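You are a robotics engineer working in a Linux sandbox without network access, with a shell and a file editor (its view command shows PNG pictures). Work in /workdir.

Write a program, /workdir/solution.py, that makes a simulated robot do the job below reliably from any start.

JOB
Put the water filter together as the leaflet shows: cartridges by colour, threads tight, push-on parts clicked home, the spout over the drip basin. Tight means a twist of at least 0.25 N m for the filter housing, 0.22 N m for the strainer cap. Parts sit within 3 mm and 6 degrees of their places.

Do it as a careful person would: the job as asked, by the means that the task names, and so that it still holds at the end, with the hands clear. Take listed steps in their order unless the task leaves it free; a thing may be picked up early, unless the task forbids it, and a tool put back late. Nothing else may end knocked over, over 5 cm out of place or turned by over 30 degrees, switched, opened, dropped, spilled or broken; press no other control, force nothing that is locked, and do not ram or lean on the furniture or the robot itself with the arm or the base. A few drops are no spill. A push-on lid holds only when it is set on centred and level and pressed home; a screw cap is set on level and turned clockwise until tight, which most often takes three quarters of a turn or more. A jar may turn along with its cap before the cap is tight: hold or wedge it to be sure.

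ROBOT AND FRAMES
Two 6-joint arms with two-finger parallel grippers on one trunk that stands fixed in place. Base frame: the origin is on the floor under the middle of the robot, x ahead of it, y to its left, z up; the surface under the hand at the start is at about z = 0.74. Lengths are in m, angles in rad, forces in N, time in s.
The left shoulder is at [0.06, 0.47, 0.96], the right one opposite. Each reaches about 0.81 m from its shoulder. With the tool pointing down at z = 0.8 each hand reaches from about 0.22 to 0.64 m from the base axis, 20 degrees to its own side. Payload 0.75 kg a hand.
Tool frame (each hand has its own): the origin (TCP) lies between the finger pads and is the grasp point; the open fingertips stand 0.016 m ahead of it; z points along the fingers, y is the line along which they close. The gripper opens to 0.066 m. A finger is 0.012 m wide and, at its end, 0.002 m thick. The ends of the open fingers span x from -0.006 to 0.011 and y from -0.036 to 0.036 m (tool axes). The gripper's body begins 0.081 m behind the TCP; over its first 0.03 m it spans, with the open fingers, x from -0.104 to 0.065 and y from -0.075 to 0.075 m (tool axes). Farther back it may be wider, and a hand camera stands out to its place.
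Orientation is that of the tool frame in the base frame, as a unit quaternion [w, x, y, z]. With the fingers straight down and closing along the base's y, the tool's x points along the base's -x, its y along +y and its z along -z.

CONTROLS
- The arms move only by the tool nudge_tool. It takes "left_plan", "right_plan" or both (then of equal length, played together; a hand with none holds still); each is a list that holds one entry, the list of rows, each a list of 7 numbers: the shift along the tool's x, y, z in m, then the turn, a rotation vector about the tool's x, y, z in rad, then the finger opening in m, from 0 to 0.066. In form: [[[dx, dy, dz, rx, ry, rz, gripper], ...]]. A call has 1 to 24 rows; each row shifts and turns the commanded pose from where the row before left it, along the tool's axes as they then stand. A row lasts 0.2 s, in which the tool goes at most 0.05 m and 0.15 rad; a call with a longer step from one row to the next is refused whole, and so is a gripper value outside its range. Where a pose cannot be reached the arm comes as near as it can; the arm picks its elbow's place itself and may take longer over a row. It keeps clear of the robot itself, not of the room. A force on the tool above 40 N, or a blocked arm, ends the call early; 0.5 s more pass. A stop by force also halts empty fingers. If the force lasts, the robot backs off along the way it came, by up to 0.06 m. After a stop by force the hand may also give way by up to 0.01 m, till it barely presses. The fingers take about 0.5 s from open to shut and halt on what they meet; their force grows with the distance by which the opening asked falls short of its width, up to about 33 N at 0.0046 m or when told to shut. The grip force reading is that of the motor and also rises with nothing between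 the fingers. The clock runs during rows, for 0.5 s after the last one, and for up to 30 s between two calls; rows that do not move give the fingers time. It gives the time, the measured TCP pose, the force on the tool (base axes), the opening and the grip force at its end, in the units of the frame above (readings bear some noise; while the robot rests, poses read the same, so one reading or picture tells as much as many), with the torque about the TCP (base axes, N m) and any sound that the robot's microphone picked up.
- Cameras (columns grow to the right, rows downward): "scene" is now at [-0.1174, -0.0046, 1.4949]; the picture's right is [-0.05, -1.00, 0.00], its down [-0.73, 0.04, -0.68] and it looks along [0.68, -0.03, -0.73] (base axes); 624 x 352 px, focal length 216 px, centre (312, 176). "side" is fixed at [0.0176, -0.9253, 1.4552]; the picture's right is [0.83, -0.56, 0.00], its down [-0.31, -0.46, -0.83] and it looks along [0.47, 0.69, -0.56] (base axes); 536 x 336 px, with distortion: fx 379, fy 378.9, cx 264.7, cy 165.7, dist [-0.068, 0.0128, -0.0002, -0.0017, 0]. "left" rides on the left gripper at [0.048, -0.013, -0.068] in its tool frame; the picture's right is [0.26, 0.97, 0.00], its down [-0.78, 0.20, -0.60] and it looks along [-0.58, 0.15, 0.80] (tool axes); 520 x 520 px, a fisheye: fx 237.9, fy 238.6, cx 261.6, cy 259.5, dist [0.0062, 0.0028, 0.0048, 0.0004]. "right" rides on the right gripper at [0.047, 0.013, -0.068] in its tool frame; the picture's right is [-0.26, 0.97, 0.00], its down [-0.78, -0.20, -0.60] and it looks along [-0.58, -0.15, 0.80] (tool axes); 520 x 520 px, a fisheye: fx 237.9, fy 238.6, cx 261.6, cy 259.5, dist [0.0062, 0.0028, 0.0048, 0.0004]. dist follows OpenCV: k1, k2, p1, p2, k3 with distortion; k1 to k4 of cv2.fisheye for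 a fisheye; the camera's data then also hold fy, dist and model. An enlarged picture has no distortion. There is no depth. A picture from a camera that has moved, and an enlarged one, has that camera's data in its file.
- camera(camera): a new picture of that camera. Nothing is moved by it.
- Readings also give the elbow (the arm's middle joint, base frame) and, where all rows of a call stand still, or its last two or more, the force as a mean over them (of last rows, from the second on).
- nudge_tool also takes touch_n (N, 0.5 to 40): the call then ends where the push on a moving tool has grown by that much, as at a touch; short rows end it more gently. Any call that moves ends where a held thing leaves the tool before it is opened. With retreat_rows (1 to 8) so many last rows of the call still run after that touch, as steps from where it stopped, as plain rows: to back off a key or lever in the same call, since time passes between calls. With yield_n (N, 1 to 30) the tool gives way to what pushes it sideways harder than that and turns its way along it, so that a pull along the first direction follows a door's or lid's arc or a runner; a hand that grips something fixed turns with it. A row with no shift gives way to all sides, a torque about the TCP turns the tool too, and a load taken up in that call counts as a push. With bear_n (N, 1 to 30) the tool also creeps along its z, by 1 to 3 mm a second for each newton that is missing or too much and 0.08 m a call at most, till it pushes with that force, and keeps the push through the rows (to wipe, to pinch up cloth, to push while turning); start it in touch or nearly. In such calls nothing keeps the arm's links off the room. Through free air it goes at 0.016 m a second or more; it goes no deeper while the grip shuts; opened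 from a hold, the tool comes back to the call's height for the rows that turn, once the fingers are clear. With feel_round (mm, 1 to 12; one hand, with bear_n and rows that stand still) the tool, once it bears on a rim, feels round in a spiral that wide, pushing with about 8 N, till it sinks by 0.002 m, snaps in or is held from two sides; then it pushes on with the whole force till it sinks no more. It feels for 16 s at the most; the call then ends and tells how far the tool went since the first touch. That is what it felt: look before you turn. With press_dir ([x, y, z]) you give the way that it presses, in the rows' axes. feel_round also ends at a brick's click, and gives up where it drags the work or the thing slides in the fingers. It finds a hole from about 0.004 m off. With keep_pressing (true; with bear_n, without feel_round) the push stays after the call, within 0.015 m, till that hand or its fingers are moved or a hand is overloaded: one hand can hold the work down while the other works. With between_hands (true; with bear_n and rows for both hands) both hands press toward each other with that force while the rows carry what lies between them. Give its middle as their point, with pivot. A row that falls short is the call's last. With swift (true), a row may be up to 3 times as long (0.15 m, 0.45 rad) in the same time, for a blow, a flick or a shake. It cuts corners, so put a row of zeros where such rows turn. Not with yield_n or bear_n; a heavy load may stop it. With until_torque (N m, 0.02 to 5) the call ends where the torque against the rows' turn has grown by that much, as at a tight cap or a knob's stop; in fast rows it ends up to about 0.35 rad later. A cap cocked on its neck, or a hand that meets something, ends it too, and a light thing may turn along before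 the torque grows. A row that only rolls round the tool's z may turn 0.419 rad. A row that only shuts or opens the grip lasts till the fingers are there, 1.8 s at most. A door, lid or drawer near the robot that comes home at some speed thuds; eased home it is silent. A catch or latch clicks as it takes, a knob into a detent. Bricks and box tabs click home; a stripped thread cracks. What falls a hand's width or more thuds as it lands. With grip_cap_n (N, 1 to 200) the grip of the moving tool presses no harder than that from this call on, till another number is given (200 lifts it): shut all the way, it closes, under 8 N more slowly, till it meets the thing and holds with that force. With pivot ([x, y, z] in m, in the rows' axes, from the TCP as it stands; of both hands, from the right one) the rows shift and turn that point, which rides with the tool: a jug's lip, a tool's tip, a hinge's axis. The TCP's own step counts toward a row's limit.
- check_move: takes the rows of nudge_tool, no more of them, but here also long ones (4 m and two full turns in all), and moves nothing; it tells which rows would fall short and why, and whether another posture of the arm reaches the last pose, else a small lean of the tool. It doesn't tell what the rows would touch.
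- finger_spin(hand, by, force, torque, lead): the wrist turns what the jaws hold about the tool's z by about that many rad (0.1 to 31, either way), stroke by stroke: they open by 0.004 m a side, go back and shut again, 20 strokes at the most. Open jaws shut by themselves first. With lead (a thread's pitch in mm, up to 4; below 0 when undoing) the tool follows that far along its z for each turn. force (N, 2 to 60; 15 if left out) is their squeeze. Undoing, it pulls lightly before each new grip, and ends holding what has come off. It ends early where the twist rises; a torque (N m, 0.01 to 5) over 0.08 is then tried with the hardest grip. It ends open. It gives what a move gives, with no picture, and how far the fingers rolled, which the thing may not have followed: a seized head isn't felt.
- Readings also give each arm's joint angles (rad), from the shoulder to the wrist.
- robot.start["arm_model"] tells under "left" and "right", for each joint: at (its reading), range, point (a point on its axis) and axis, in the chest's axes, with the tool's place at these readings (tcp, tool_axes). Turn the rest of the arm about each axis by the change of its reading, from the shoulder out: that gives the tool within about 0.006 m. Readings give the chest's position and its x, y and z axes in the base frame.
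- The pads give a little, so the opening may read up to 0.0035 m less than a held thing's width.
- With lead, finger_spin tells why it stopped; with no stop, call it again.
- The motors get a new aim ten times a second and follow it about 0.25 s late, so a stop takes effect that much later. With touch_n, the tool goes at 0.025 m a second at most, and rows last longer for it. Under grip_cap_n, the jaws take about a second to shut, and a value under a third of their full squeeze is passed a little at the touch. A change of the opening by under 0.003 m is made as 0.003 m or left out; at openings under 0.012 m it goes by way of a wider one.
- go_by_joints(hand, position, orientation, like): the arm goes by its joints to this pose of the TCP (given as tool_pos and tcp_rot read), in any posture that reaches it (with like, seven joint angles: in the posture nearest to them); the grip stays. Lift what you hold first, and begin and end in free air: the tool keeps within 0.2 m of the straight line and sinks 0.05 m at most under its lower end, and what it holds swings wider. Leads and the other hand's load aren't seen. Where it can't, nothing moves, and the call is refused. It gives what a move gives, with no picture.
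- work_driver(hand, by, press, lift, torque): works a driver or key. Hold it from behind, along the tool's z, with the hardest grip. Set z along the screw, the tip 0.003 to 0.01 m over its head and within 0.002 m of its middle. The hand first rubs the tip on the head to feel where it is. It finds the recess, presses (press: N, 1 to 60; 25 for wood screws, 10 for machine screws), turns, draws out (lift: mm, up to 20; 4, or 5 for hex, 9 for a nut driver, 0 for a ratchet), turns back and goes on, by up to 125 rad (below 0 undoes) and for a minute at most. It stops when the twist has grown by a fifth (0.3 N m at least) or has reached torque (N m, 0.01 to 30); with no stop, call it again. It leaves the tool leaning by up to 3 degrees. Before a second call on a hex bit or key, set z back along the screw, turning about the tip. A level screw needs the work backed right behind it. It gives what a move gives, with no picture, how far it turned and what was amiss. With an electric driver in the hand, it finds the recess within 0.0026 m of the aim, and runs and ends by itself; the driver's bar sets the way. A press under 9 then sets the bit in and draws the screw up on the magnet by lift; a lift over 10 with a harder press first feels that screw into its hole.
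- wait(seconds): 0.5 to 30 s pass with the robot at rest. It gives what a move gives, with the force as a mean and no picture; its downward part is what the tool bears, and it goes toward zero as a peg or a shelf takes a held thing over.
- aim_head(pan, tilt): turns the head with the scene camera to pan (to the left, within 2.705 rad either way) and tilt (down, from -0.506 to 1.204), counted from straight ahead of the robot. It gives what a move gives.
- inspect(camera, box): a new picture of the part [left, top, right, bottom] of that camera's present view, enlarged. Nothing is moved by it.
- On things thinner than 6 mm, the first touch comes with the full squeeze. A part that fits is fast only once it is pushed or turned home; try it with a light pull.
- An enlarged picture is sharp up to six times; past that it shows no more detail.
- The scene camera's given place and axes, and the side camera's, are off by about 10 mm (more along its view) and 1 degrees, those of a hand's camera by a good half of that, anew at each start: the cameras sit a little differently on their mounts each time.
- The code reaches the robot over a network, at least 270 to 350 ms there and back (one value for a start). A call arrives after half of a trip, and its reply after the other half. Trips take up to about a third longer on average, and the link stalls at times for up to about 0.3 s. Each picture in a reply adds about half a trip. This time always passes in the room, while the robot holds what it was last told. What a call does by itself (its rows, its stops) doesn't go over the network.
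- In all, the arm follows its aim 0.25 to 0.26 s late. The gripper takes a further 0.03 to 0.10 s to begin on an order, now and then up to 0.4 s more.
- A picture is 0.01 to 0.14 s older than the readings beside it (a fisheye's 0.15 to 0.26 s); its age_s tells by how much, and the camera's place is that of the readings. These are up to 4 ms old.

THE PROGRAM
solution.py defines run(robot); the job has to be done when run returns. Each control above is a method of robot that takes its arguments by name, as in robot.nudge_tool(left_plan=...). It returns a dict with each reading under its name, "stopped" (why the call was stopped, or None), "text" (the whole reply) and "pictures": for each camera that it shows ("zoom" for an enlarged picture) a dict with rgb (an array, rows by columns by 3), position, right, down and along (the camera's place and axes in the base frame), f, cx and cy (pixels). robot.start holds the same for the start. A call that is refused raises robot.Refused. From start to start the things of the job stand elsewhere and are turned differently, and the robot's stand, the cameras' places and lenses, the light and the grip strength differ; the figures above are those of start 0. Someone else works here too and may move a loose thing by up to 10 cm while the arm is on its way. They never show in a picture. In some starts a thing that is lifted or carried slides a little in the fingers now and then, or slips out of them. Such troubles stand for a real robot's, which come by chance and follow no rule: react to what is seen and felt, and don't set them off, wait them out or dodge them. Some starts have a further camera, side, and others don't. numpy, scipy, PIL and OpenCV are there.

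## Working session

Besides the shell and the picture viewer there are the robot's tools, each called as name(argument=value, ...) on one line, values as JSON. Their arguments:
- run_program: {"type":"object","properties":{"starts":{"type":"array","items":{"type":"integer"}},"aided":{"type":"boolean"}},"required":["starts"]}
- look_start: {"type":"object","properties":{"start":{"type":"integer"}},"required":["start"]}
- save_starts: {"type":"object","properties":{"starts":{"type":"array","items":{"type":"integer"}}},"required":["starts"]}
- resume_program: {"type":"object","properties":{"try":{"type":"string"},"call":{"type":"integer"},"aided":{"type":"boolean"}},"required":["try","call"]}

Start 0 reads:
clock: 0.0
left_tool_pos: [0.3112, 0.17, 1.0595]
left_tcp_rot: [-0.007, 0.001, 1.0, 0.008]
left_ft_force: [-1.1, 0.4, -0.9]
left_torque: [-0.05, 0.01, 0.0]
left_finger_gap: 0.066
left_grasp_force: 0.1
left_joint angles: [0.874, 0.122, 0.0, 1.419, 0.0, 1.621, 0.871]
left_elbow: [0.121, 0.3969, 1.2501]
right_tool_pos: [0.2745, -0.0908, 1.0623]
right_tcp_rot: [-0.005, -0.003, 1.0, -0.01]
right_ft_force: [0.5, 0.4, -0.2]
right_torque: [-0.01, 0.01, 0.0]
right_finger_gap: 0.066
right_grasp_force: 0.0
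right_joint angles: [1.056, 0.286, 0.0, 1.182, 0.0, 1.696, 1.049]
right_elbow: [0.1301, -0.347, 1.2308]
chest position: [0.0, 0.0001, 0.9599]
chest axes: [[1.0, 0.0, 0.0], [0.0, 1.0, 0.0], [0.0, 0.0, 1.0]]
head pan, tilt: [-0.051, 0.824]
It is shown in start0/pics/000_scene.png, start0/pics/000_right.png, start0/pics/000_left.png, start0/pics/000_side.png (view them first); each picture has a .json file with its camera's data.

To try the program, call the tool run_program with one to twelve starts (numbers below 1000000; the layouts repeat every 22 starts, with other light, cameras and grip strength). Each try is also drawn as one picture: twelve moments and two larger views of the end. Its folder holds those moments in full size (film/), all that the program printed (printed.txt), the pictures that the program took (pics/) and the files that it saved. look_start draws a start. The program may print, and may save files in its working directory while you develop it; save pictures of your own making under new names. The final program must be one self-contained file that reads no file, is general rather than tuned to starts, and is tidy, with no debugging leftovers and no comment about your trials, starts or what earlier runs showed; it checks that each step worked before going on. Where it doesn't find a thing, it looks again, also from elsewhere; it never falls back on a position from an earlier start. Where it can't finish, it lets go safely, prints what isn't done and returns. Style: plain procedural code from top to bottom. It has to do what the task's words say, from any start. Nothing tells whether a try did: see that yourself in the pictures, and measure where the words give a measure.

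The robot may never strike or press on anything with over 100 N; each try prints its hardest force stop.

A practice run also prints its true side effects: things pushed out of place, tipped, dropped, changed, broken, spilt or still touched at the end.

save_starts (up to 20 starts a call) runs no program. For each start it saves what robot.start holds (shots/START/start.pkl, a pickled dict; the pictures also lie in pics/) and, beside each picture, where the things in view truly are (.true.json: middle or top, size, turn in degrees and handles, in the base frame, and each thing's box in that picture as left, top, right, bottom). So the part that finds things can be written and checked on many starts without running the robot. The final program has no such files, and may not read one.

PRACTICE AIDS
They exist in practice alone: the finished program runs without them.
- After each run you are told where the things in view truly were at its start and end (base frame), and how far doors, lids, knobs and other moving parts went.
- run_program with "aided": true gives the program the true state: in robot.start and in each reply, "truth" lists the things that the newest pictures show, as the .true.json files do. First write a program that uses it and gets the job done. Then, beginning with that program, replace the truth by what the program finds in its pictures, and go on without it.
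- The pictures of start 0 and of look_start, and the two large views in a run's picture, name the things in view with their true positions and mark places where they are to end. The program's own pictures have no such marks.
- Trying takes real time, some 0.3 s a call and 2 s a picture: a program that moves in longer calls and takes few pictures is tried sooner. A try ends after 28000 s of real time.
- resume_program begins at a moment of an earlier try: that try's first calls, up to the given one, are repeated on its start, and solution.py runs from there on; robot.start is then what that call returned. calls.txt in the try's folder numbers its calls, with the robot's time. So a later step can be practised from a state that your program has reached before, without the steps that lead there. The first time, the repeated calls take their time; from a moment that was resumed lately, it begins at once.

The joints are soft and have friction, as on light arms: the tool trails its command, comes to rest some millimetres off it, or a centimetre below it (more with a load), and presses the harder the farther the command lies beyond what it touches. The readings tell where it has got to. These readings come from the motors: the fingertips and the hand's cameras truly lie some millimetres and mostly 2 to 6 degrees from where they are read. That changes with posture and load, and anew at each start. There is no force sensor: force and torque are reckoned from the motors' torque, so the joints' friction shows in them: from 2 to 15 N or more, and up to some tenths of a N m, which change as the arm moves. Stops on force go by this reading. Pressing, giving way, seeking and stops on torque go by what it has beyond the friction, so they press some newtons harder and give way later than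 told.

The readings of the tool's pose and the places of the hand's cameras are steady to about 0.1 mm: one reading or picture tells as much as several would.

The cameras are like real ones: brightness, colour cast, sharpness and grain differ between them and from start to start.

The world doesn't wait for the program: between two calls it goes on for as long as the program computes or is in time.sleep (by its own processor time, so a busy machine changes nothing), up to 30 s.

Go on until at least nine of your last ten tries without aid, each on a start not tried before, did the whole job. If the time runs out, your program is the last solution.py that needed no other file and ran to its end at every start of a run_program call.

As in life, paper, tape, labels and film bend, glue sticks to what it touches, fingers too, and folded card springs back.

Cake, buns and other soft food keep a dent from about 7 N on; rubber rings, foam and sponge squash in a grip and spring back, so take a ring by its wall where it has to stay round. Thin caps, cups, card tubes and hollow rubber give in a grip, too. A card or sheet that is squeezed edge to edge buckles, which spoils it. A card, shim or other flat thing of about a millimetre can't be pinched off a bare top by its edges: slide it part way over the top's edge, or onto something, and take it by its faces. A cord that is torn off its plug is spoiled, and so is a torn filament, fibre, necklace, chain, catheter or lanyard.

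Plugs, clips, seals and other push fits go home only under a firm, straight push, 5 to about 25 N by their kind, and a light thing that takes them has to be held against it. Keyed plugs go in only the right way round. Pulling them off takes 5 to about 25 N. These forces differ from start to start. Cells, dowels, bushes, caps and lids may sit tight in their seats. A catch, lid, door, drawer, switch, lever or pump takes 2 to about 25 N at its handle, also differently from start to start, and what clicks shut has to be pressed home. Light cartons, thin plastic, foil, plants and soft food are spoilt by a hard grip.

```bash
cd /workdir; ls -laR . | head -50; nproc; free -g; python3 -c "import cv2, scipy, numpy, sys; print(cv2.__version__, scipy.__version__, numpy.__version__, sys.version)"; pip list 2>/dev/null
```

```text
.:
total 16
drwxr-xr-x  4 agent agent 4096 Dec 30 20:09 .
drwxr-xr-x 22 root  root  4096 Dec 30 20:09 ..
drwxr-xr-x  2 agent agent 4096 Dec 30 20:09 pics
drwxr-xr-x  3 agent agent 4096 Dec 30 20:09 start0

./pics:
total 8
drwxr-xr-x 2 agent agent 4096 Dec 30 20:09 .
drwxr-xr-x 4 agent agent 4096 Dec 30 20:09 ..

./start0:
total 12
drwxr-xr-x 3 agent agent 4096 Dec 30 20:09 .
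drwxr-xr-x 4 agent agent 4096 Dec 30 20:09 ..
drwxr-xr-x 2 agent agent 4096 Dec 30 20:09 pics

./start0/pics:
total 1240
drwxr-xr-x 2 agent agent   4096 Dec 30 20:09 .
drwxr-xr-x 3 agent agent   4096 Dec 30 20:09 ..
-rw-r--r-- 1 agent agent    271 Jan  1  1970 000_left.json
-rw-r--r-- 1 agent agent 350723 Jan  1  1970 000_left.png
-rw-r--r-- 1 agent agent    273 Jan  1  1970 000_right.json
-rw-r--r-- 1 agent agent 314371 Jan  1  1970 000_right.png
-rw-r--r-- 1 agent agent    200 Jan  1  1970 000_scene.json
-rw-r--r-- 1 agent agent 323434 Jan  1  1970 000_scene.png
-rw-r--r-- 1 agent agent    278 Jan  1  1970 000_side.json
-rw-r--r-- 1 agent agent 253468 Jan  1  1970 000_side.png
2
               total        used        free      shared  buff/cache   available
Mem:               3           0           3           0           0           3
Swap:              0           0           0
4.12.0 1.16.1 2.3.5 3.13.15 (main, Aug  5 2026, 12:25:43) [GCC 15.3.0]
```

View /workdir/start0/pics/000_scene.png

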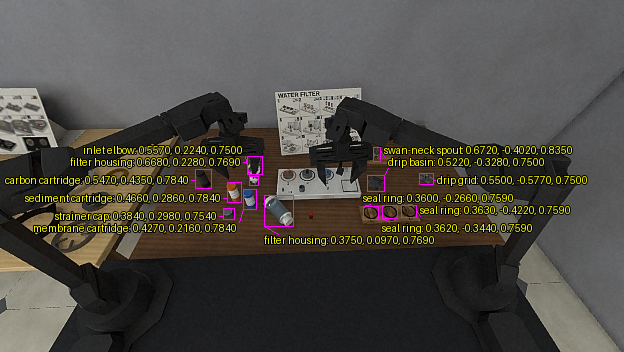

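View /workdir/start0/pics/000_right.png

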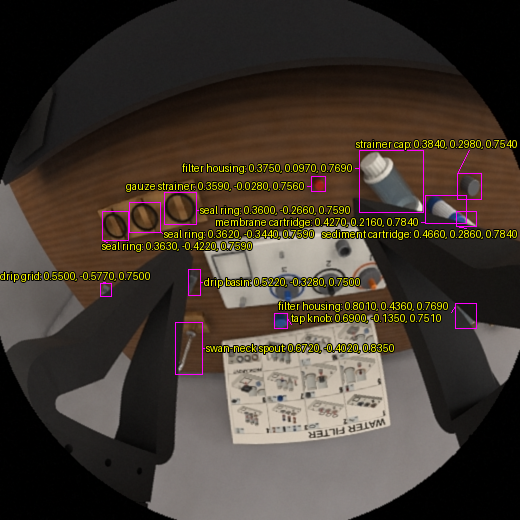

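View /workdir/start0/pics/000_left.png

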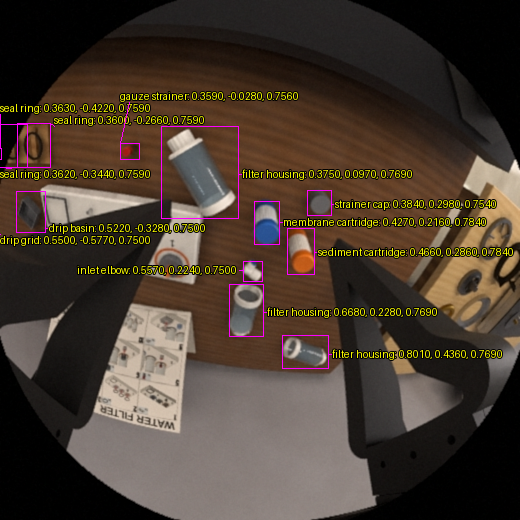

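View /workdir/start0/pics/000_side.png

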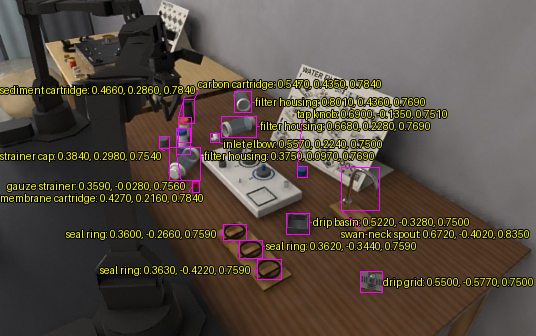

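```bash
cd /workdir; for f in start0/pics/*.json; do echo $f; cat $f; echo; done; ls -la /workdir
```

```text
start0/pics/000_left.json
{"position": [0.265, 0.1567, 1.1275], "right": [-0.255, 0.9668, 0.0207], "down": [0.7838, 0.1941, 0.5899], "along": [0.5663, 0.1666, -0.8071], "f": 237.9, "cx": 261.6, "cy": 259.5, "fy": 238.6, "dist": [0.0062, 0.0028, 0.0048, 0.0004], "model": "fisheye", "age_s": 0.171}
start0/pics/000_right.json
{"position": [0.2266, -0.0778, 1.1305], "right": [0.2491, 0.9683, -0.0199], "down": [0.7837, -0.1895, 0.5915], "along": [0.569, -0.163, -0.806], "f": 237.9, "cx": 261.6, "cy": 259.5, "fy": 238.6, "dist": [0.0062, 0.0028, 0.0048, 0.0004], "model": "fisheye", "age_s": 0.205}
start0/pics/000_scene.json
{"position": [-0.1174, -0.0046, 1.4949], "right": [-0.0505, -0.9987, 0.0], "down": [-0.7325, 0.037, -0.6797], "along": [0.6788, -0.0343, -0.7335], "f": 216.0, "cx": 312.0, "cy": 176.0, "age_s": 0.101}
start0/pics/000_side.json
{"position": [0.0176, -0.9253, 1.4552], "right": [0.8284, -0.5601, 0.0], "down": [-0.3111, -0.4601, -0.8316], "along": [0.4657, 0.6889, -0.5554], "f": 379.0, "cx": 264.7, "cy": 165.7, "fy": 378.9, "dist": [-0.068, 0.0128, -0.0002, -0.0017, 0], "model": "radial", "age_s": 0.076}
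total 16
drwxr-xr-x  4 agent agent 4096 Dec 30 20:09 .
drwxr-xr-x 22 root  root  4096 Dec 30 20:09 ..
drwxr-xr-x  2 agent agent 4096 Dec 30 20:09 pics
drwxr-xr-x  3 agent agent 4096 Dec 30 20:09 start0
```

save_starts(starts=[0,1,2,3,4,5,6,7,8,9,10,11,12,13,14,15,16,17,18,19])

```text
shots/0: start.pkl, pics/000_scene.true.json, pics/000_right.true.json, pics/000_left.true.json, pics/000_side.true.json
shots/1: start.pkl, pics/000_scene.true.json, pics/000_right.true.json, pics/000_left.true.json, pics/000_side.true.json
shots/2: start.pkl, pics/000_scene.true.json, pics/000_right.true.json, pics/000_left.true.json, pics/000_side.true.json
shots/3: start.pkl, pics/000_scene.true.json, pics/000_right.true.json, pics/000_left.true.json, pics/000_side.true.json
shots/4: start.pkl, pics/000_scene.true.json, pics/000_right.true.json, pics/000_left.true.json, pics/000_side.true.json
shots/5: start.pkl, pics/000_scene.true.json, pics/000_right.true.json, pics/000_left.true.json, pics/000_side.true.json
shots/6: start.pkl, pics/000_scene.true.json, pics/000_right.true.json, pics/000_left.true.json, pics/000_side.true.json
shots/7: start.pkl, pics/000_scene.true.json, pics/000_right.true.json, pics/000_left.true.json, pics/000_side.true.json
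shots/8: start.pkl, pics/000_scene.true.json, pics/000_right.true.json, pics/000_left.true.json, pics/000_side.true.json
shots/9: start.pkl, pics/000_scene.true.json, pics/000_right.true.json, pics/000_left.true.json, pics/000_side.true.json
shots/10: start.pkl, pics/000_scene.true.json, pics/000_right.true.json, pics/000_left.true.json, pics/000_side.true.json
shots/11: start.pkl, pics/000_scene.true.json, pics/000_right.true.json, pics/000_left.true.json, pics/000_side.true.json
shots/12: start.pkl, pics/000_scene.true.json, pics/000_right.true.json, pics/000_left.true.json, pics/000_side.true.json
shots/13: start.pkl, pics/000_scene.true.json, pics/000_right.true.json, pics/000_left.true.json, pics/000_side.true.json
shots/14: start.pkl, pics/000_scene.true.json, pics/000_right.true.json, pics/000_left.true.json, pics/000_side.true.json
shots/15: start.pkl, pics/000_scene.true.json, pics/000_right.true.json, pics/000_left.true.json, pics/000_side.true.json
shots/16: start.pkl, pics/000_scene.true.json, pics/000_right.true.json, pics/000_left.true.json, pics/000_side.true.json
shots/17: start.pkl, pics/000_scene.true.json, pics/000_right.true.json, pics/000_left.true.json, pics/000_side.true.json
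shots/18: start.pkl, pics/000_scene.true.json, pics/000_right.true.json, pics/000_left.true.json, pics/000_side.true.json
shots/19: start.pkl, pics/000_scene.true.json, pics/000_right.true.json, pics/000_left.true.json, pics/000_side.true.json
```

save_starts(starts=[20,21,22,23,24,25,26,27,28,29,30,31,32,33,34,35,36,37,38,39])

```text
shots/20: start.pkl, pics/000_scene.true.json, pics/000_right.true.json, pics/000_left.true.json, pics/000_side.true.json
shots/21: start.pkl, pics/000_scene.true.json, pics/000_right.true.json, pics/000_left.true.json, pics/000_side.true.json
shots/22: start.pkl, pics/000_scene.true.json, pics/000_right.true.json, pics/000_left.true.json, pics/000_side.true.json
shots/23: start.pkl, pics/000_scene.true.json, pics/000_right.true.json, pics/000_left.true.json, pics/000_side.true.json
shots/24: start.pkl, pics/000_scene.true.json, pics/000_right.true.json, pics/000_left.true.json, pics/000_side.true.json
shots/25: start.pkl, pics/000_scene.true.json, pics/000_right.true.json, pics/000_left.true.json, pics/000_side.true.json
shots/26: start.pkl, pics/000_scene.true.json, pics/000_right.true.json, pics/000_left.true.json, pics/000_side.true.json
shots/27: start.pkl, pics/000_scene.true.json, pics/000_right.true.json, pics/000_left.true.json, pics/000_side.true.json
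shots/28: start.pkl, pics/000_scene.true.json, pics/000_right.true.json, pics/000_left.true.json, pics/000_side.true.json
shots/29: start.pkl, pics/000_scene.true.json, pics/000_right.true.json, pics/000_left.true.json, pics/000_side.true.json
shots/30: start.pkl, pics/000_scene.true.json, pics/000_right.true.json, pics/000_left.true.json, pics/000_side.true.json
shots/31: start.pkl, pics/000_scene.true.json, pics/000_right.true.json, pics/000_left.true.json, pics/000_side.true.json
shots/32: start.pkl, pics/000_scene.true.json, pics/000_right.true.json, pics/000_left.true.json, pics/000_side.true.json
shots/33: start.pkl, pics/000_scene.true.json, pics/000_right.true.json, pics/000_left.true.json, pics/000_side.true.json
shots/34: start.pkl, pics/000_scene.true.json, pics/000_right.true.json, pics/000_left.true.json, pics/000_side.true.json
shots/35: start.pkl, pics/000_scene.true.json, pics/000_right.true.json, pics/000_left.true.json, pics/000_side.true.json
shots/36: start.pkl, pics/000_scene.true.json, pics/000_right.true.json, pics/000_left.true.json, pics/000_side.true.json
shots/37: start.pkl, pics/000_scene.true.json, pics/000_right.true.json, pics/000_left.true.json, pics/000_side.true.json
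shots/38: start.pkl, pics/000_scene.true.json, pics/000_right.true.json, pics/000_left.true.json, pics/000_side.true.json
shots/39: start.pkl, pics/000_scene.true.json, pics/000_right.true.json, pics/000_left.true.json, pics/000_side.true.json
```

```bash
cd /workdir; ls -R shots/0; cat shots/0/pics/000_scene.true.json; echo; cat shots/0/pics/000_right.true.json; python3 -c "
import pickle
d=pickle.load(open('shots/0/start.pkl','rb'))
for k,v in d.items():
    if k!='pictures': print(k, v)
for k,v in d['pictures'].items(): print(k, {a:(b if a!='rgb' else b.shape) for a,b in v.items()})
"
```

```text
shots/0:
pics
start.pkl

shots/0/pics:
000_left.json
000_left.png
000_left.true.json
000_right.json
000_right.png
000_right.true.json
000_scene.json
000_scene.png
000_scene.true.json
000_side.json
000_side.png
000_side.true.json
{"time_s": 0.0, "things": [{"name": "seal ring", "centre": [0.36, -0.266, 0.759], "size": [0.058, 0.058, 0.004], "yaw": -89.0, "tilt": 0, "foot_top_z": [0.757, 0.761], "box": [363, 206, 378, 219]}, {"name": "sediment cartridge", "centre": [0.466, 0.286, 0.784], "size": [0.036, 0.036, 0.088], "yaw": -164.0, "tilt": 0, "foot_top_z": [0.74, 0.828], "box": [227, 182, 241, 202]}, {"name": "seal ring", "centre": [0.362, -0.344, 0.759], "size": [0.058, 0.058, 0.004], "yaw": -89.0, "tilt": 0, "foot_top_z": [0.757, 0.761], "box": [382, 205, 397, 218]}, {"name": "carbon cartridge", "centre": [0.547, 0.435, 0.784], "size": [0.036, 0.036, 0.088], "yaw": -25.0, "tilt": 0, "foot_top_z": [0.74, 0.828], "box": [195, 169, 211, 188]}, {"name": "seal ring", "centre": [0.363, -0.422, 0.759], "size": [0.058, 0.058, 0.004], "yaw": -89.0, "tilt": 0, "foot_top_z": [0.757, 0.761], "box": [401, 205, 416, 217]}, {"name": "membrane cartridge", "centre": [0.427, 0.216, 0.784],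 "size": [0.036, 0.036, 0.088], "yaw": 93.0, "tilt": 0, "foot_top_z": [0.74, 0.828], "box": [243, 189, 256, 209]}, {"name": "gauze strainer", "centre": [0.359, -0.028, 0.756], "size": [0.016, 0.016, 0.033], "yaw": 110.0, "tilt": 0, "foot_top_z": [0.74, 0.773]}, {"name": "drip basin", "centre": [0.522, -0.328, 0.75], "size": [0.058, 0.058, 0.02], "yaw": 51.0, "tilt": 0, "foot_top_z": [0.74, 0.76], "box": [367, 175, 384, 191]}, {"name": "drip grid", "centre": [0.55, -0.577, 0.75], "size": [0.05, 0.05, 0.021], "yaw": -49.0, "tilt": 0, "foot_top_z": [0.74, 0.761], "box": [419, 173, 433, 184]}, {"name": "filter housing", "centre": [0.668, 0.228, 0.769], "size": [0.058, 0.058, 0.13], "yaw": 2.0, "tilt": 90, "foot_top_z": [0.739, 0.798], "box": [247, 156, 262, 174]}, {"name": "filter housing", "centre": [0.801, 0.436, 0.769], "size": [0.058, 0.058, 0.13], "yaw": 69.0, "tilt": 90, "foot_top_z": [0.739, 0.798]}, {"name": "filter housing", "centre": [0.375, 0.097, 0.769], "size": [0.058, 0.058, 0.13], "yaw": -141.0, "tilt": 90, "foot_top_z": [0.739, 0.798], "box": [264, 195, 293, 226]}, {"name": "strainer cap", "centre": [0.384, 0.298, 0.754], "size": [0.035, 0.035, 0.028], "yaw": 160.0, "tilt": 0, "foot_top_z": [0.74, 0.768], "box": [223, 208, 234, 219]}, {"name": "inlet elbow", "centre": [0.557, 0.224, 0.75], "size": [0.032, 0.022, 0.036], "yaw": -24.0, "tilt": 96, "foot_top_z": [0.736, 0.765], "box": [249, 176, 258, 185]}, {"name": "tap knob", "centre": [0.69, -0.135, 0.751], "size": [0.032, 0.032, 0.022], "yaw": 136.0, "tilt": 0, "foot_top_z": [0.74, 0.762]}, {"name": "swan-neck spout", "centre": [0.672, -0.402, 0.835], "size": [0.025, 0.104, 0.162], "yaw": -2.0, "tilt": 3, "foot_top_z": [0.752, 0.919], "box": [373, 147, 380, 161]}]}
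{"time_s": 0.0, "things": [{"name": "seal ring", "centre": [0.36, -0.266, 0.759], "size": [0.058, 0.058, 0.004], "yaw": -89.0, "tilt": 0, "foot_top_z": [0.757, 0.761], "box": [164, 192, 196, 224]}, {"name": "sediment cartridge", "centre": [0.466, 0.286, 0.784], "size": [0.036, 0.036, 0.088], "yaw": -164.0, "tilt": 0, "foot_top_z": [0.74, 0.828], "box": [456, 211, 476, 226]}, {"name": "seal ring", "centre": [0.362, -0.344, 0.759], "size": [0.058, 0.058, 0.004], "yaw": -89.0, "tilt": 0, "foot_top_z": [0.757, 0.761], "box": [129, 202, 160, 232]}, {"name": "carbon cartridge", "centre": [0.547, 0.435, 0.784], "size": [0.036, 0.036, 0.088], "yaw": -25.0, "tilt": 0, "foot_top_z": [0.74, 0.828]}, {"name": "seal ring", "centre": [0.363, -0.422, 0.759], "size": [0.058, 0.058, 0.004], "yaw": -89.0, "tilt": 0, "foot_top_z": [0.757, 0.761], "box": [102, 211, 128, 240]}, {"name": "membrane cartridge", "centre": [0.427, 0.216, 0.784], "size": [0.036, 0.036, 0.088], "yaw": 93.0, "tilt": 0, "foot_top_z": [0.74, 0.828], "box": [425, 195, 466, 223]}, {"name": "gauze strainer", "centre": [0.359, -0.028, 0.756], "size": [0.016, 0.016, 0.033], "yaw": 110.0, "tilt": 0, "foot_top_z": [0.74, 0.773], "box": [311, 176, 325, 191]}, {"name": "drip basin", "centre": [0.522, -0.328, 0.75], "size": [0.058, 0.058, 0.02], "yaw": 51.0, "tilt": 0, "foot_top_z": [0.74, 0.76], "box": [188, 269, 200, 295]}, {"name": "drip grid", "centre": [0.55, -0.577, 0.75], "size": [0.05, 0.05, 0.021], "yaw": -49.0, "tilt": 0, "foot_top_z": [0.74, 0.761], "box": [100, 283, 111, 296]}, {"name": "filter housing", "centre": [0.668, 0.228, 0.769], "size": [0.058, 0.058, 0.13], "yaw": 2.0, "tilt": 90, "foot_top_z": [0.739, 0.798]}, {"name": "filter housing", "centre": [0.801, 0.436, 0.769], "size": [0.058, 0.058, 0.13], "yaw":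 69.0, "tilt": 90, "foot_top_z": [0.739, 0.798], "box": [455, 303, 476, 328]}, {"name": "filter housing", "centre": [0.375, 0.097, 0.769], "size": [0.058, 0.058, 0.13], "yaw": -141.0, "tilt": 90, "foot_top_z": [0.739, 0.798], "box": [359, 150, 423, 212]}, {"name": "strainer cap", "centre": [0.384, 0.298, 0.754], "size": [0.035, 0.035, 0.028], "yaw": 160.0, "tilt": 0, "foot_top_z": [0.74, 0.768], "box": [457, 173, 481, 199]}, {"name": "inlet elbow", "centre": [0.557, 0.224, 0.75], "size": [0.032, 0.022, 0.036], "yaw": -24.0, "tilt": 96, "foot_top_z": [0.736, 0.765]}, {"name": "tap knob", "centre": [0.69, -0.135, 0.751], "size": [0.032, 0.032, 0.022], "yaw": 136.0, "tilt": 0, "foot_top_z": [0.74, 0.762], "box": [274, 313, 287, 328]}, {"name": "swan-neck spout", "centre": [0.672, -0.402, 0.835], "size": [0.025, 0.104, 0.162], "yaw": -2.0, "tilt": 3, "foot_top_z": [0.752, 0.919], "box": [175, 322, 202, 374]}]}stopped None
text clock: 0.0
left_tool_pos: [0.3112, 0.17, 1.0595]
left_tcp_rot: [-0.007, 0.001, 1.0, 0.008]
left_ft_force: [-1.1, 0.4, -0.9]
left_torque: [-0.05, 0.01, 0.0]
left_finger_gap: 0.066
left_grasp_force: 0.1
left_joint angles: [0.874, 0.122, 0.0, 1.419, 0.0, 1.621, 0.871]
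left_elbow: [0.121, 0.3969, 1.2501]
right_tool_pos: [0.2745, -0.0908, 1.0623]
right_tcp_rot: [-0.005, -0.003, 1.0, -0.01]
right_ft_force: [0.5, 0.4, -0.2]
right_torque: [-0.01, 0.01, 0.0]
right_finger_gap: 0.066
right_grasp_force: 0.0
right_joint angles: [1.056, 0.286, 0.0, 1.182, 0.0, 1.696, 1.049]
right_elbow: [0.1301, -0.347, 1.2308]
chest position: [0.0, 0.0001, 0.9599]
chest axes: [[1.0, 0.0, 0.0], [0.0, 1.0, 0.0], [0.0, 0.0, 1.0]]
head pan, tilt: [-0.051, 0.824]
clock 0.0
left_tool_pos [0.3112, 0.17, 1.0595]
left_tcp_rot [-0.007, 0.001, 1.0, 0.008]
left_ft_force [-1.1, 0.4, -0.9]
left_torque [-0.05, 0.01, 0.0]
left_finger_gap 0.066
left_grasp_force 0.1
left_joint angles [0.874, 0.122, 0.0, 1.419, 0.0, 1.621, 0.871]
left_elbow [0.121, 0.3969, 1.2501]
right_tool_pos [0.2745, -0.0908, 1.0623]
right_tcp_rot [-0.005, -0.003, 1.0, -0.01]
right_ft_force [0.5, 0.4, -0.2]
right_torque [-0.01, 0.01, 0.0]
right_finger_gap 0.066
right_grasp_force 0.0
right_joint angles [1.056, 0.286, 0.0, 1.182, 0.0, 1.696, 1.049]
right_elbow [0.1301, -0.347, 1.2308]
chest position [0.0, 0.0001, 0.9599]
chest axes [[1.0, 0.0, 0.0], [0.0, 1.0, 0.0], [0.0, 0.0, 1.0]]
head pan, tilt [-0.051, 0.824]
arm_model {'left': {'at': [0.87389, 0.1227, 0.0, 1.4186, 0.00035, 1.62193, 0.87092], 'range': [[-3.05433, 3.05433], [-1.81514, 1.22173], [0.0, 0.0], [0.03491, 3.10669], [-3.05433, 3.05433], [-1.8326, 2.19911], [-3.05433, 3.05433]], 'point': [[0.06, 0.47, -0.048], [0.06, 0.47, 0.0], [0.06, 0.47, 0.0], [0.1215, 0.3965, 0.2905], [0.2498, 0.2432, 0.2964], [0.314, 0.1666, 0.2993], [0.3125, 0.1683, 0.1946]], 'axis': [[0.0, 0.0, -1.0], [0.7668, 0.6418, 0.0], [0.0, 0.0, 0.0], [0.7668, 0.6418, 0.0], [-0.6416, 0.7665, -0.0295], [0.7668, 0.6418, -0.0004], [0.0141, -0.0163, 0.9998]], 'slides': [False, False, False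, False, False, False, False], 'tcp': [0.3112, 0.1698, 0.0996], 'tool_axes': [[-0.9999, 0.0021, 0.0134], [0.0023, 0.9999, 0.0163], [-0.0133, 0.0163, -0.9998]]}, 'right': {'at': [1.0561, 0.28554, 0.0, 1.18211, 0.0007, 1.69663, 1.04982], 'range': [[-3.05433, 3.05433], [-1.81514, 1.22173], [0.0, 0.0], [0.03491, 3.10669], [-3.05433, 3.05433], [-1.8326, 2.19911], [-3.05433, 3.05433]], 'point': [[0.06, -0.47, -0.0481], [0.06, -0.47, 0.0], [0.06, -0.47, 0.0], [0.1297, -0.3467, 0.2711], [0.2276, -0.1735, 0.2917], [0.2766, -0.0869, 0.3019], [0.2754, -0.089, 0.1972]], 'axis': [[0.0, 0.0, 1.0], [-0.8705, 0.4922, 0.0], [0.0, 0.0, 0.0], [-0.8705, 0.4922, 0.0], [0.4896, 0.8659, 0.1029], [-0.8705, 0.4921, 0.0006], [-0.0118, -0.0196, -0.9997]], 'slides': [False, False, False, False, False, False, False], 'tcp': [0.2743, -0.0909, 0.1022], 'tool_axes': [[-0.9999, -0.0056, 0.0111], [-0.0058, 0.9998, -0.0195], [-0.011, -0.0196, -0.9997]]}}
scene {'position': array([-0.1174, -0.0046,  1.4949]), 'right': array([-0.0505, -0.9987,  0.    ]), 'down': array([-0.7325,  0.037 , -0.6797]), 'along': array([ 0.6788, -0.0343, -0.7335]), 'f': 216.0, 'cx': 312.0, 'cy': 176.0, 'age_s': 0.101, 'rgb': (352, 624, 3)}
right {'position': array([ 0.2266, -0.0778,  1.1305]), 'right': array([ 0.2491,  0.9683, -0.0199]), 'down': array([ 0.7837, -0.1895,  0.5915]), 'along': array([ 0.569, -0.163, -0.806]), 'f': 237.9, 'cx': 261.6, 'cy': 259.5, 'fy': 238.6, 'dist': array([0.0062, 0.0028, 0.0048, 0.0004]), 'model': 'fisheye', 'age_s': 0.205, 'rgb': (520, 520, 3)}
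left {'position': array([0.265 , 0.1567, 1.1275]), 'right': array([-0.255 ,  0.9668,  0.0207]), 'down': array([0.7838, 0.1941, 0.5899]), 'along': array([ 0.5663,  0.1666, -0.8071]), 'f': 237.9, 'cx': 261.6, 'cy': 259.5, 'fy': 238.6, 'dist': array([0.0062, 0.0028, 0.0048, 0.0004]), 'model': 'fisheye', 'age_s': 0.171, 'rgb': (520, 520, 3)}
side {'position': array([ 0.0176, -0.9253,  1.4552]), 'right': array([ 0.8284, -0.5601,  0.    ]), 'down': array([-0.3111, -0.4601, -0.8316]), 'along': array([ 0.4657,  0.6889, -0.5554]), 'f': 379.0, 'cx': 264.7, 'cy': 165.7, 'fy': 378.9, 'dist': array([-0.068 ,  0.0128, -0.0002, -0.0017,  0.    ]), 'model': 'radial', 'age_s': 0.076, 'rgb': (336, 536, 3)}
```

```bash
cd /workdir; mkdir -p tools view; cat > tools/truthtab.py <<'EOF'
import json,glob,sys
def things(s):
    out={}
    for c in ['scene','left','right','side']:
        try: d=json.load(open(f'/workdir/shots/{s}/pics/000_{c}.true.json'))
        except Exception: continue
        for t in d['things']:
            out[(t['name'],tuple(t['centre']))]=t
    return list(out.values())
if __name__=='__main__':
    for s in map(int,sys.argv[1:]):
        print('---',s)
        for t in sorted(things(s),key=lambda t:t['name']):
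            print('  %-20s'%t['name'],t['centre'],t['size'],t['yaw'],t['tilt'],t['foot_top_z'], {k:v for k,v in t.items() if k not in('name','centre','size','yaw','tilt','foot_top_z','box')} or '')
EOF
python3 tools/truthtab.py 0 1 2 3 22
python3 - <<'EOF'
from PIL import Image
ims=[Image.open(f'/workdir/shots/{s}/pics/000_scene.png').crop((150,60,480,260)).resize((495,300),Image.LANCZOS) for s in range(22)]
W=Image.new('RGB',(495*4,300*3))
for i,im in enumerate(ims[:12]): W.paste(im,((i%4)*495,(i//4)*300))
W.save('/workdir/view/a.png')
W=Image.new('RGB',(495*4,300*3))
for i,im in enumerate(ims[12:]): W.paste(im,((i%4)*495,(i//4)*300))
W.save('/workdir/view/b.png')
EOF
```

```text
--- 0
  carbon cartridge     [0.547, 0.435, 0.784] [0.036, 0.036, 0.088] -25.0 0 [0.74, 0.828] 
  drip basin           [0.522, -0.328, 0.75] [0.058, 0.058, 0.02] 51.0 0 [0.74, 0.76] 
  drip grid            [0.55, -0.577, 0.75] [0.05, 0.05, 0.021] -49.0 0 [0.74, 0.761] 
  filter housing       [0.668, 0.228, 0.769] [0.058, 0.058, 0.13] 2.0 90 [0.739, 0.798] 
  filter housing       [0.801, 0.436, 0.769] [0.058, 0.058, 0.13] 69.0 90 [0.739, 0.798] 
  filter housing       [0.375, 0.097, 0.769] [0.058, 0.058, 0.13] -141.0 90 [0.739, 0.798] 
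  gauze strainer       [0.359, -0.028, 0.756] [0.016, 0.016, 0.033] 110.0 0 [0.74, 0.773] 
  inlet elbow          [0.557, 0.224, 0.75] [0.032, 0.022, 0.036] -24.0 96 [0.736, 0.765] 
  membrane cartridge   [0.427, 0.216, 0.784] [0.036, 0.036, 0.088] 93.0 0 [0.74, 0.828] 
  seal ring            [0.36, -0.266, 0.759] [0.058, 0.058, 0.004] -89.0 0 [0.757, 0.761] 
  seal ring            [0.362, -0.344, 0.759] [0.058, 0.058, 0.004] -89.0 0 [0.757, 0.761] 
  seal ring            [0.363, -0.422, 0.759] [0.058, 0.058, 0.004] -89.0 0 [0.757, 0.761] 
  sediment cartridge   [0.466, 0.286, 0.784] [0.036, 0.036, 0.088] -164.0 0 [0.74, 0.828] 
  strainer cap         [0.384, 0.298, 0.754] [0.035, 0.035, 0.028] 160.0 0 [0.74, 0.768] 
  swan-neck spout      [0.672, -0.402, 0.835] [0.025, 0.104, 0.162] -2.0 3 [0.752, 0.919] 
  tap knob             [0.69, -0.135, 0.751] [0.032, 0.032, 0.022] 136.0 0 [0.74, 0.762] 
--- 1
  carbon cartridge     [0.519, 0.363, 0.784] [0.036, 0.036, 0.088] 113.0 0 [0.74, 0.828] 
  drip basin           [0.588, -0.352, 0.75] [0.058, 0.058, 0.02] -87.0 0 [0.74, 0.76] 
  drip grid            [0.267, -0.248, 0.75] [0.05, 0.05, 0.021] 167.0 0 [0.74, 0.761] 
  filter housing       [0.282, 0.119, 0.769] [0.058, 0.058, 0.13] 99.0 90 [0.739, 0.798] 
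  filter housing       [0.714, 0.446, 0.769] [0.058, 0.058, 0.13] -141.0 90 [0.739, 0.798] 
  filter housing       [0.271, 0.303, 0.769] [0.058, 0.058, 0.13] -76.0 90 [0.739, 0.798] 
  gauze strainer       [0.558, 0.26, 0.756] [0.016, 0.016, 0.033] 71.0 0 [0.74, 0.773] 
  inlet elbow          [0.677, 0.178, 0.75] [0.032, 0.022, 0.036] 99.0 96 [0.736, 0.765] 
  membrane cartridge   [0.549, 0.167, 0.784] [0.036, 0.036, 0.088] -169.0 0 [0.74, 0.828] 
  seal ring            [0.459, -0.308, 0.759] [0.058, 0.058, 0.004] -89.0 0 [0.757, 0.761] 
  seal ring            [0.46, -0.386, 0.759] [0.058, 0.058, 0.004] -89.0 0 [0.757, 0.761] 
  seal ring            [0.461, -0.464, 0.759] [0.058, 0.058, 0.004] -89.0 0 [0.757, 0.761] 
  sediment cartridge   [0.624, 0.27, 0.784] [0.036, 0.036, 0.088] 176.0 0 [0.74, 0.828] 
  strainer cap         [0.309, -0.012, 0.754] [0.035, 0.035, 0.028] -65.0 0 [0.74, 0.768] 
  swan-neck spout      [0.705, -0.397, 0.835] [0.025, 0.104, 0.162] -15.0 3 [0.752, 0.919] 
  tap knob             [0.57, -0.464, 0.751] [0.032, 0.032, 0.022] 28.0 0 [0.74, 0.762] 
--- 2
  carbon cartridge     [0.615, 0.352, 0.784] [0.036, 0.036, 0.088] -97.0 0 [0.74, 0.828] 
  drip basin           [0.601, -0.4, 0.75] [0.058, 0.058, 0.02] -106.0 0 [0.74, 0.76] 
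  drip grid            [0.48, -0.678, 0.75] [0.05, 0.05, 0.021] 153.0 0 [0.74, 0.761] 
  filter housing       [0.751, 0.396, 0.769] [0.058, 0.058, 0.13] 178.0 90 [0.739, 0.798] 
  filter housing       [0.299, 0.174, 0.769] [0.058, 0.058, 0.13] -35.0 90 [0.739, 0.798] 
  filter housing       [0.727, 0.275, 0.769] [0.058, 0.058, 0.13] -53.0 90 [0.739, 0.798] 
  gauze strainer       [0.471, 0.23, 0.756] [0.016, 0.016, 0.033] -125.0 0 [0.74, 0.773] 
  inlet elbow          [0.719, 0.178, 0.75] [0.032, 0.022, 0.036] 98.0 96 [0.736, 0.765] 
  membrane cartridge   [0.625, 0.15, 0.784] [0.036, 0.036, 0.088] -110.0 0 [0.74, 0.828] 
  seal ring            [0.466, -0.36, 0.759] [0.058, 0.058, 0.004] -83.0 0 [0.757, 0.761] 
  seal ring            [0.475, -0.438, 0.759] [0.058, 0.058, 0.004] -83.0 0 [0.757, 0.761] 
  seal ring            [0.484, -0.515, 0.759] [0.058, 0.058, 0.004] -83.0 0 [0.757, 0.761] 
  sediment cartridge   [0.461, 0.169, 0.784] [0.036, 0.036, 0.088] -165.0 0 [0.74, 0.828] 
  strainer cap         [0.39, 0.044, 0.754] [0.035, 0.035, 0.028] 128.0 0 [0.74, 0.768] 
  swan-neck spout      [0.698, -0.408, 0.835] [0.025, 0.104, 0.162] -2.0 3 [0.752, 0.919] 
  tap knob             [0.32, -0.372, 0.751] [0.032, 0.032, 0.022] 108.0 0 [0.74, 0.762] 
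--- 3
  carbon cartridge     [0.625, 0.35, 0.784] [0.036, 0.036, 0.088] -113.0 0 [0.74, 0.828] 
  drip basin           [0.593, -0.346, 0.75] [0.058, 0.058, 0.02] -97.0 0 [0.74, 0.76] 
  drip grid            [0.592, -0.249, 0.75] [0.05, 0.05, 0.021] -71.0 0 [0.74, 0.761] 
  filter housing       [0.334, 0.231, 0.769] [0.058, 0.058, 0.13] -104.0 90 [0.739, 0.798] 
  filter housing       [0.489, 0.454, 0.769] [0.058, 0.058, 0.13] -82.0 90 [0.739, 0.798] 
  filter housing       [0.396, 0.402, 0.769] [0.058, 0.058, 0.13] -107.0 90 [0.739, 0.798] 
  gauze strainer       [0.516, 0.335, 0.756] [0.016, 0.016, 0.033] -102.0 0 [0.74, 0.773] 
  inlet elbow          [0.685, 0.413, 0.75] [0.032, 0.022, 0.036] -56.0 96 [0.736, 0.765] 
  membrane cartridge   [0.439, 0.263, 0.784] [0.036, 0.036, 0.088] -28.0 0 [0.74, 0.828] 
  seal ring            [0.411, -0.27, 0.759] [0.058, 0.058, 0.004] -76.0 0 [0.757, 0.761] 
  seal ring            [0.43, -0.346, 0.759] [0.058, 0.058, 0.004] -76.0 0 [0.757, 0.761] 
  seal ring            [0.448, -0.422, 0.759] [0.058, 0.058, 0.004] -76.0 0 [0.757, 0.761] 
  sediment cartridge   [0.55, 0.274, 0.784] [0.036, 0.036, 0.088] 157.0 0 [0.74, 0.828] 
  strainer cap         [0.389, -0.059, 0.754] [0.035, 0.035, 0.028] 96.0 0 [0.74, 0.768] 
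  swan-neck spout      [0.689, -0.336, 0.835] [0.025, 0.104, 0.162] 9.0 3 [0.752, 0.919] 
  tap knob             [0.734, -0.447, 0.751] [0.032, 0.032, 0.022] 155.0 0 [0.74, 0.762] 
--- 22
  carbon cartridge     [0.547, 0.435, 0.784] [0.036, 0.036, 0.088] -25.0 0 [0.74, 0.828] 
  drip basin           [0.522, -0.328, 0.75] [0.058, 0.058, 0.02] 51.0 0 [0.74, 0.76] 
  drip grid            [0.55, -0.577, 0.75] [0.05, 0.05, 0.021] -49.0 0 [0.74, 0.761] 
  filter housing       [0.668, 0.228, 0.769] [0.058, 0.058, 0.13] 2.0 90 [0.739, 0.798] 
  filter housing       [0.801, 0.436, 0.769] [0.058, 0.058, 0.13] 69.0 90 [0.739, 0.798] 
  filter housing       [0.375, 0.097, 0.769] [0.058, 0.058, 0.13] -141.0 90 [0.739, 0.798] 
  gauze strainer       [0.359, -0.028, 0.756] [0.016, 0.016, 0.033] 110.0 0 [0.74, 0.773] 
  inlet elbow          [0.557, 0.224, 0.75] [0.032, 0.022, 0.036] -24.0 96 [0.736, 0.765] 
  membrane cartridge   [0.427, 0.216, 0.784] [0.036, 0.036, 0.088] 93.0 0 [0.74, 0.828] 
  seal ring            [0.36, -0.266, 0.759] [0.058, 0.058, 0.004] -89.0 0 [0.757, 0.761] 
  seal ring            [0.362, -0.344, 0.759] [0.058, 0.058, 0.004] -89.0 0 [0.757, 0.761] 
  seal ring            [0.363, -0.422, 0.759] [0.058, 0.058, 0.004] -89.0 0 [0.757, 0.761] 
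  sediment cartridge   [0.466, 0.286, 0.784] [0.036, 0.036, 0.088] -164.0 0 [0.74, 0.828] 
  strainer cap         [0.384, 0.298, 0.754] [0.035, 0.035, 0.028] 160.0 0 [0.74, 0.768] 
  swan-neck spout      [0.672, -0.402, 0.835] [0.025, 0.104, 0.162] -2.0 3 [0.752, 0.919] 
  tap knob             [0.69, -0.135, 0.751] [0.032, 0.032, 0.022] 136.0 0 [0.74, 0.762] 
```

View /workdir/view/a.png

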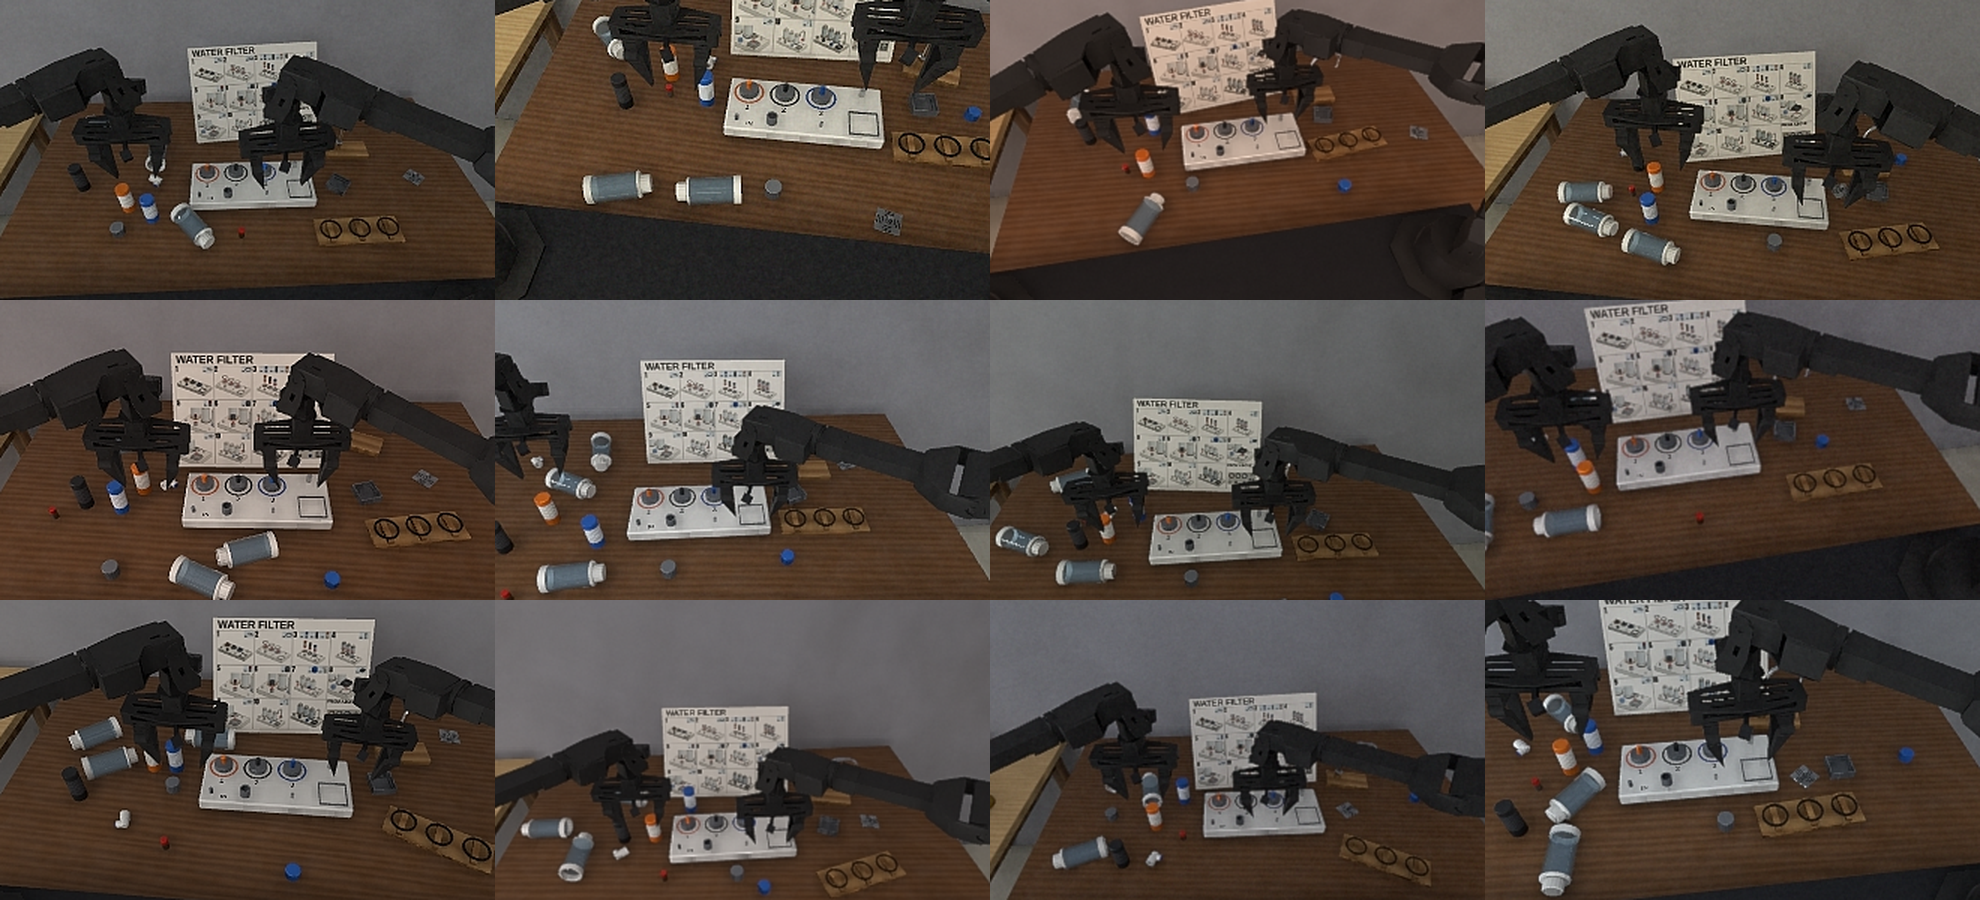

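```bash
cd /workdir; cat > solution.py <<'EOF'
import numpy as np
from scipy.spatial.transform import Rotation as Rot
from PIL import Image

def quat_R(q): return Rot.from_quat([q[1],q[2],q[3],q[0]]).as_matrix()
def R_quat(R):
    q=Rot.from_matrix(R).as_quat(); return [q[3],q[0],q[1],q[2]]

def run(robot):
    D=np.diag([-1.,1,-1])
    r=robot.go_by_joints(hand='left',position=[0.3,0.5,1.06],orientation=R_quat(D))
    print(r['text'])
    r=robot.go_by_joints(hand='right',position=[0.3,-0.5,1.06],orientation=R_quat(D))
    print(r['text'])
    r=robot.camera(camera='scene')
    print(r['text'], r['pictures'].keys())
    for box in ([270,88,366,160],[272,90,320,126],[316,90,364,126],[272,122,320,158],[316,122,364,158],[270,155,366,210],[355,135,440,190],[355,190,430,230],[190,150,300,235]):
        r=robot.inspect(camera='scene',box=box)
        p=r['pictures']['zoom']; print(r['text'], p['rgb'].shape, p['f'],p['cx'],p['cy'])
    r=robot.nudge_tool(left_plan=[[[0,0,0,0,0,0,0.066]]])
    print(r['text'], r['pictures'].keys(), r.keys())
EOF
```

```text
(no output)
```

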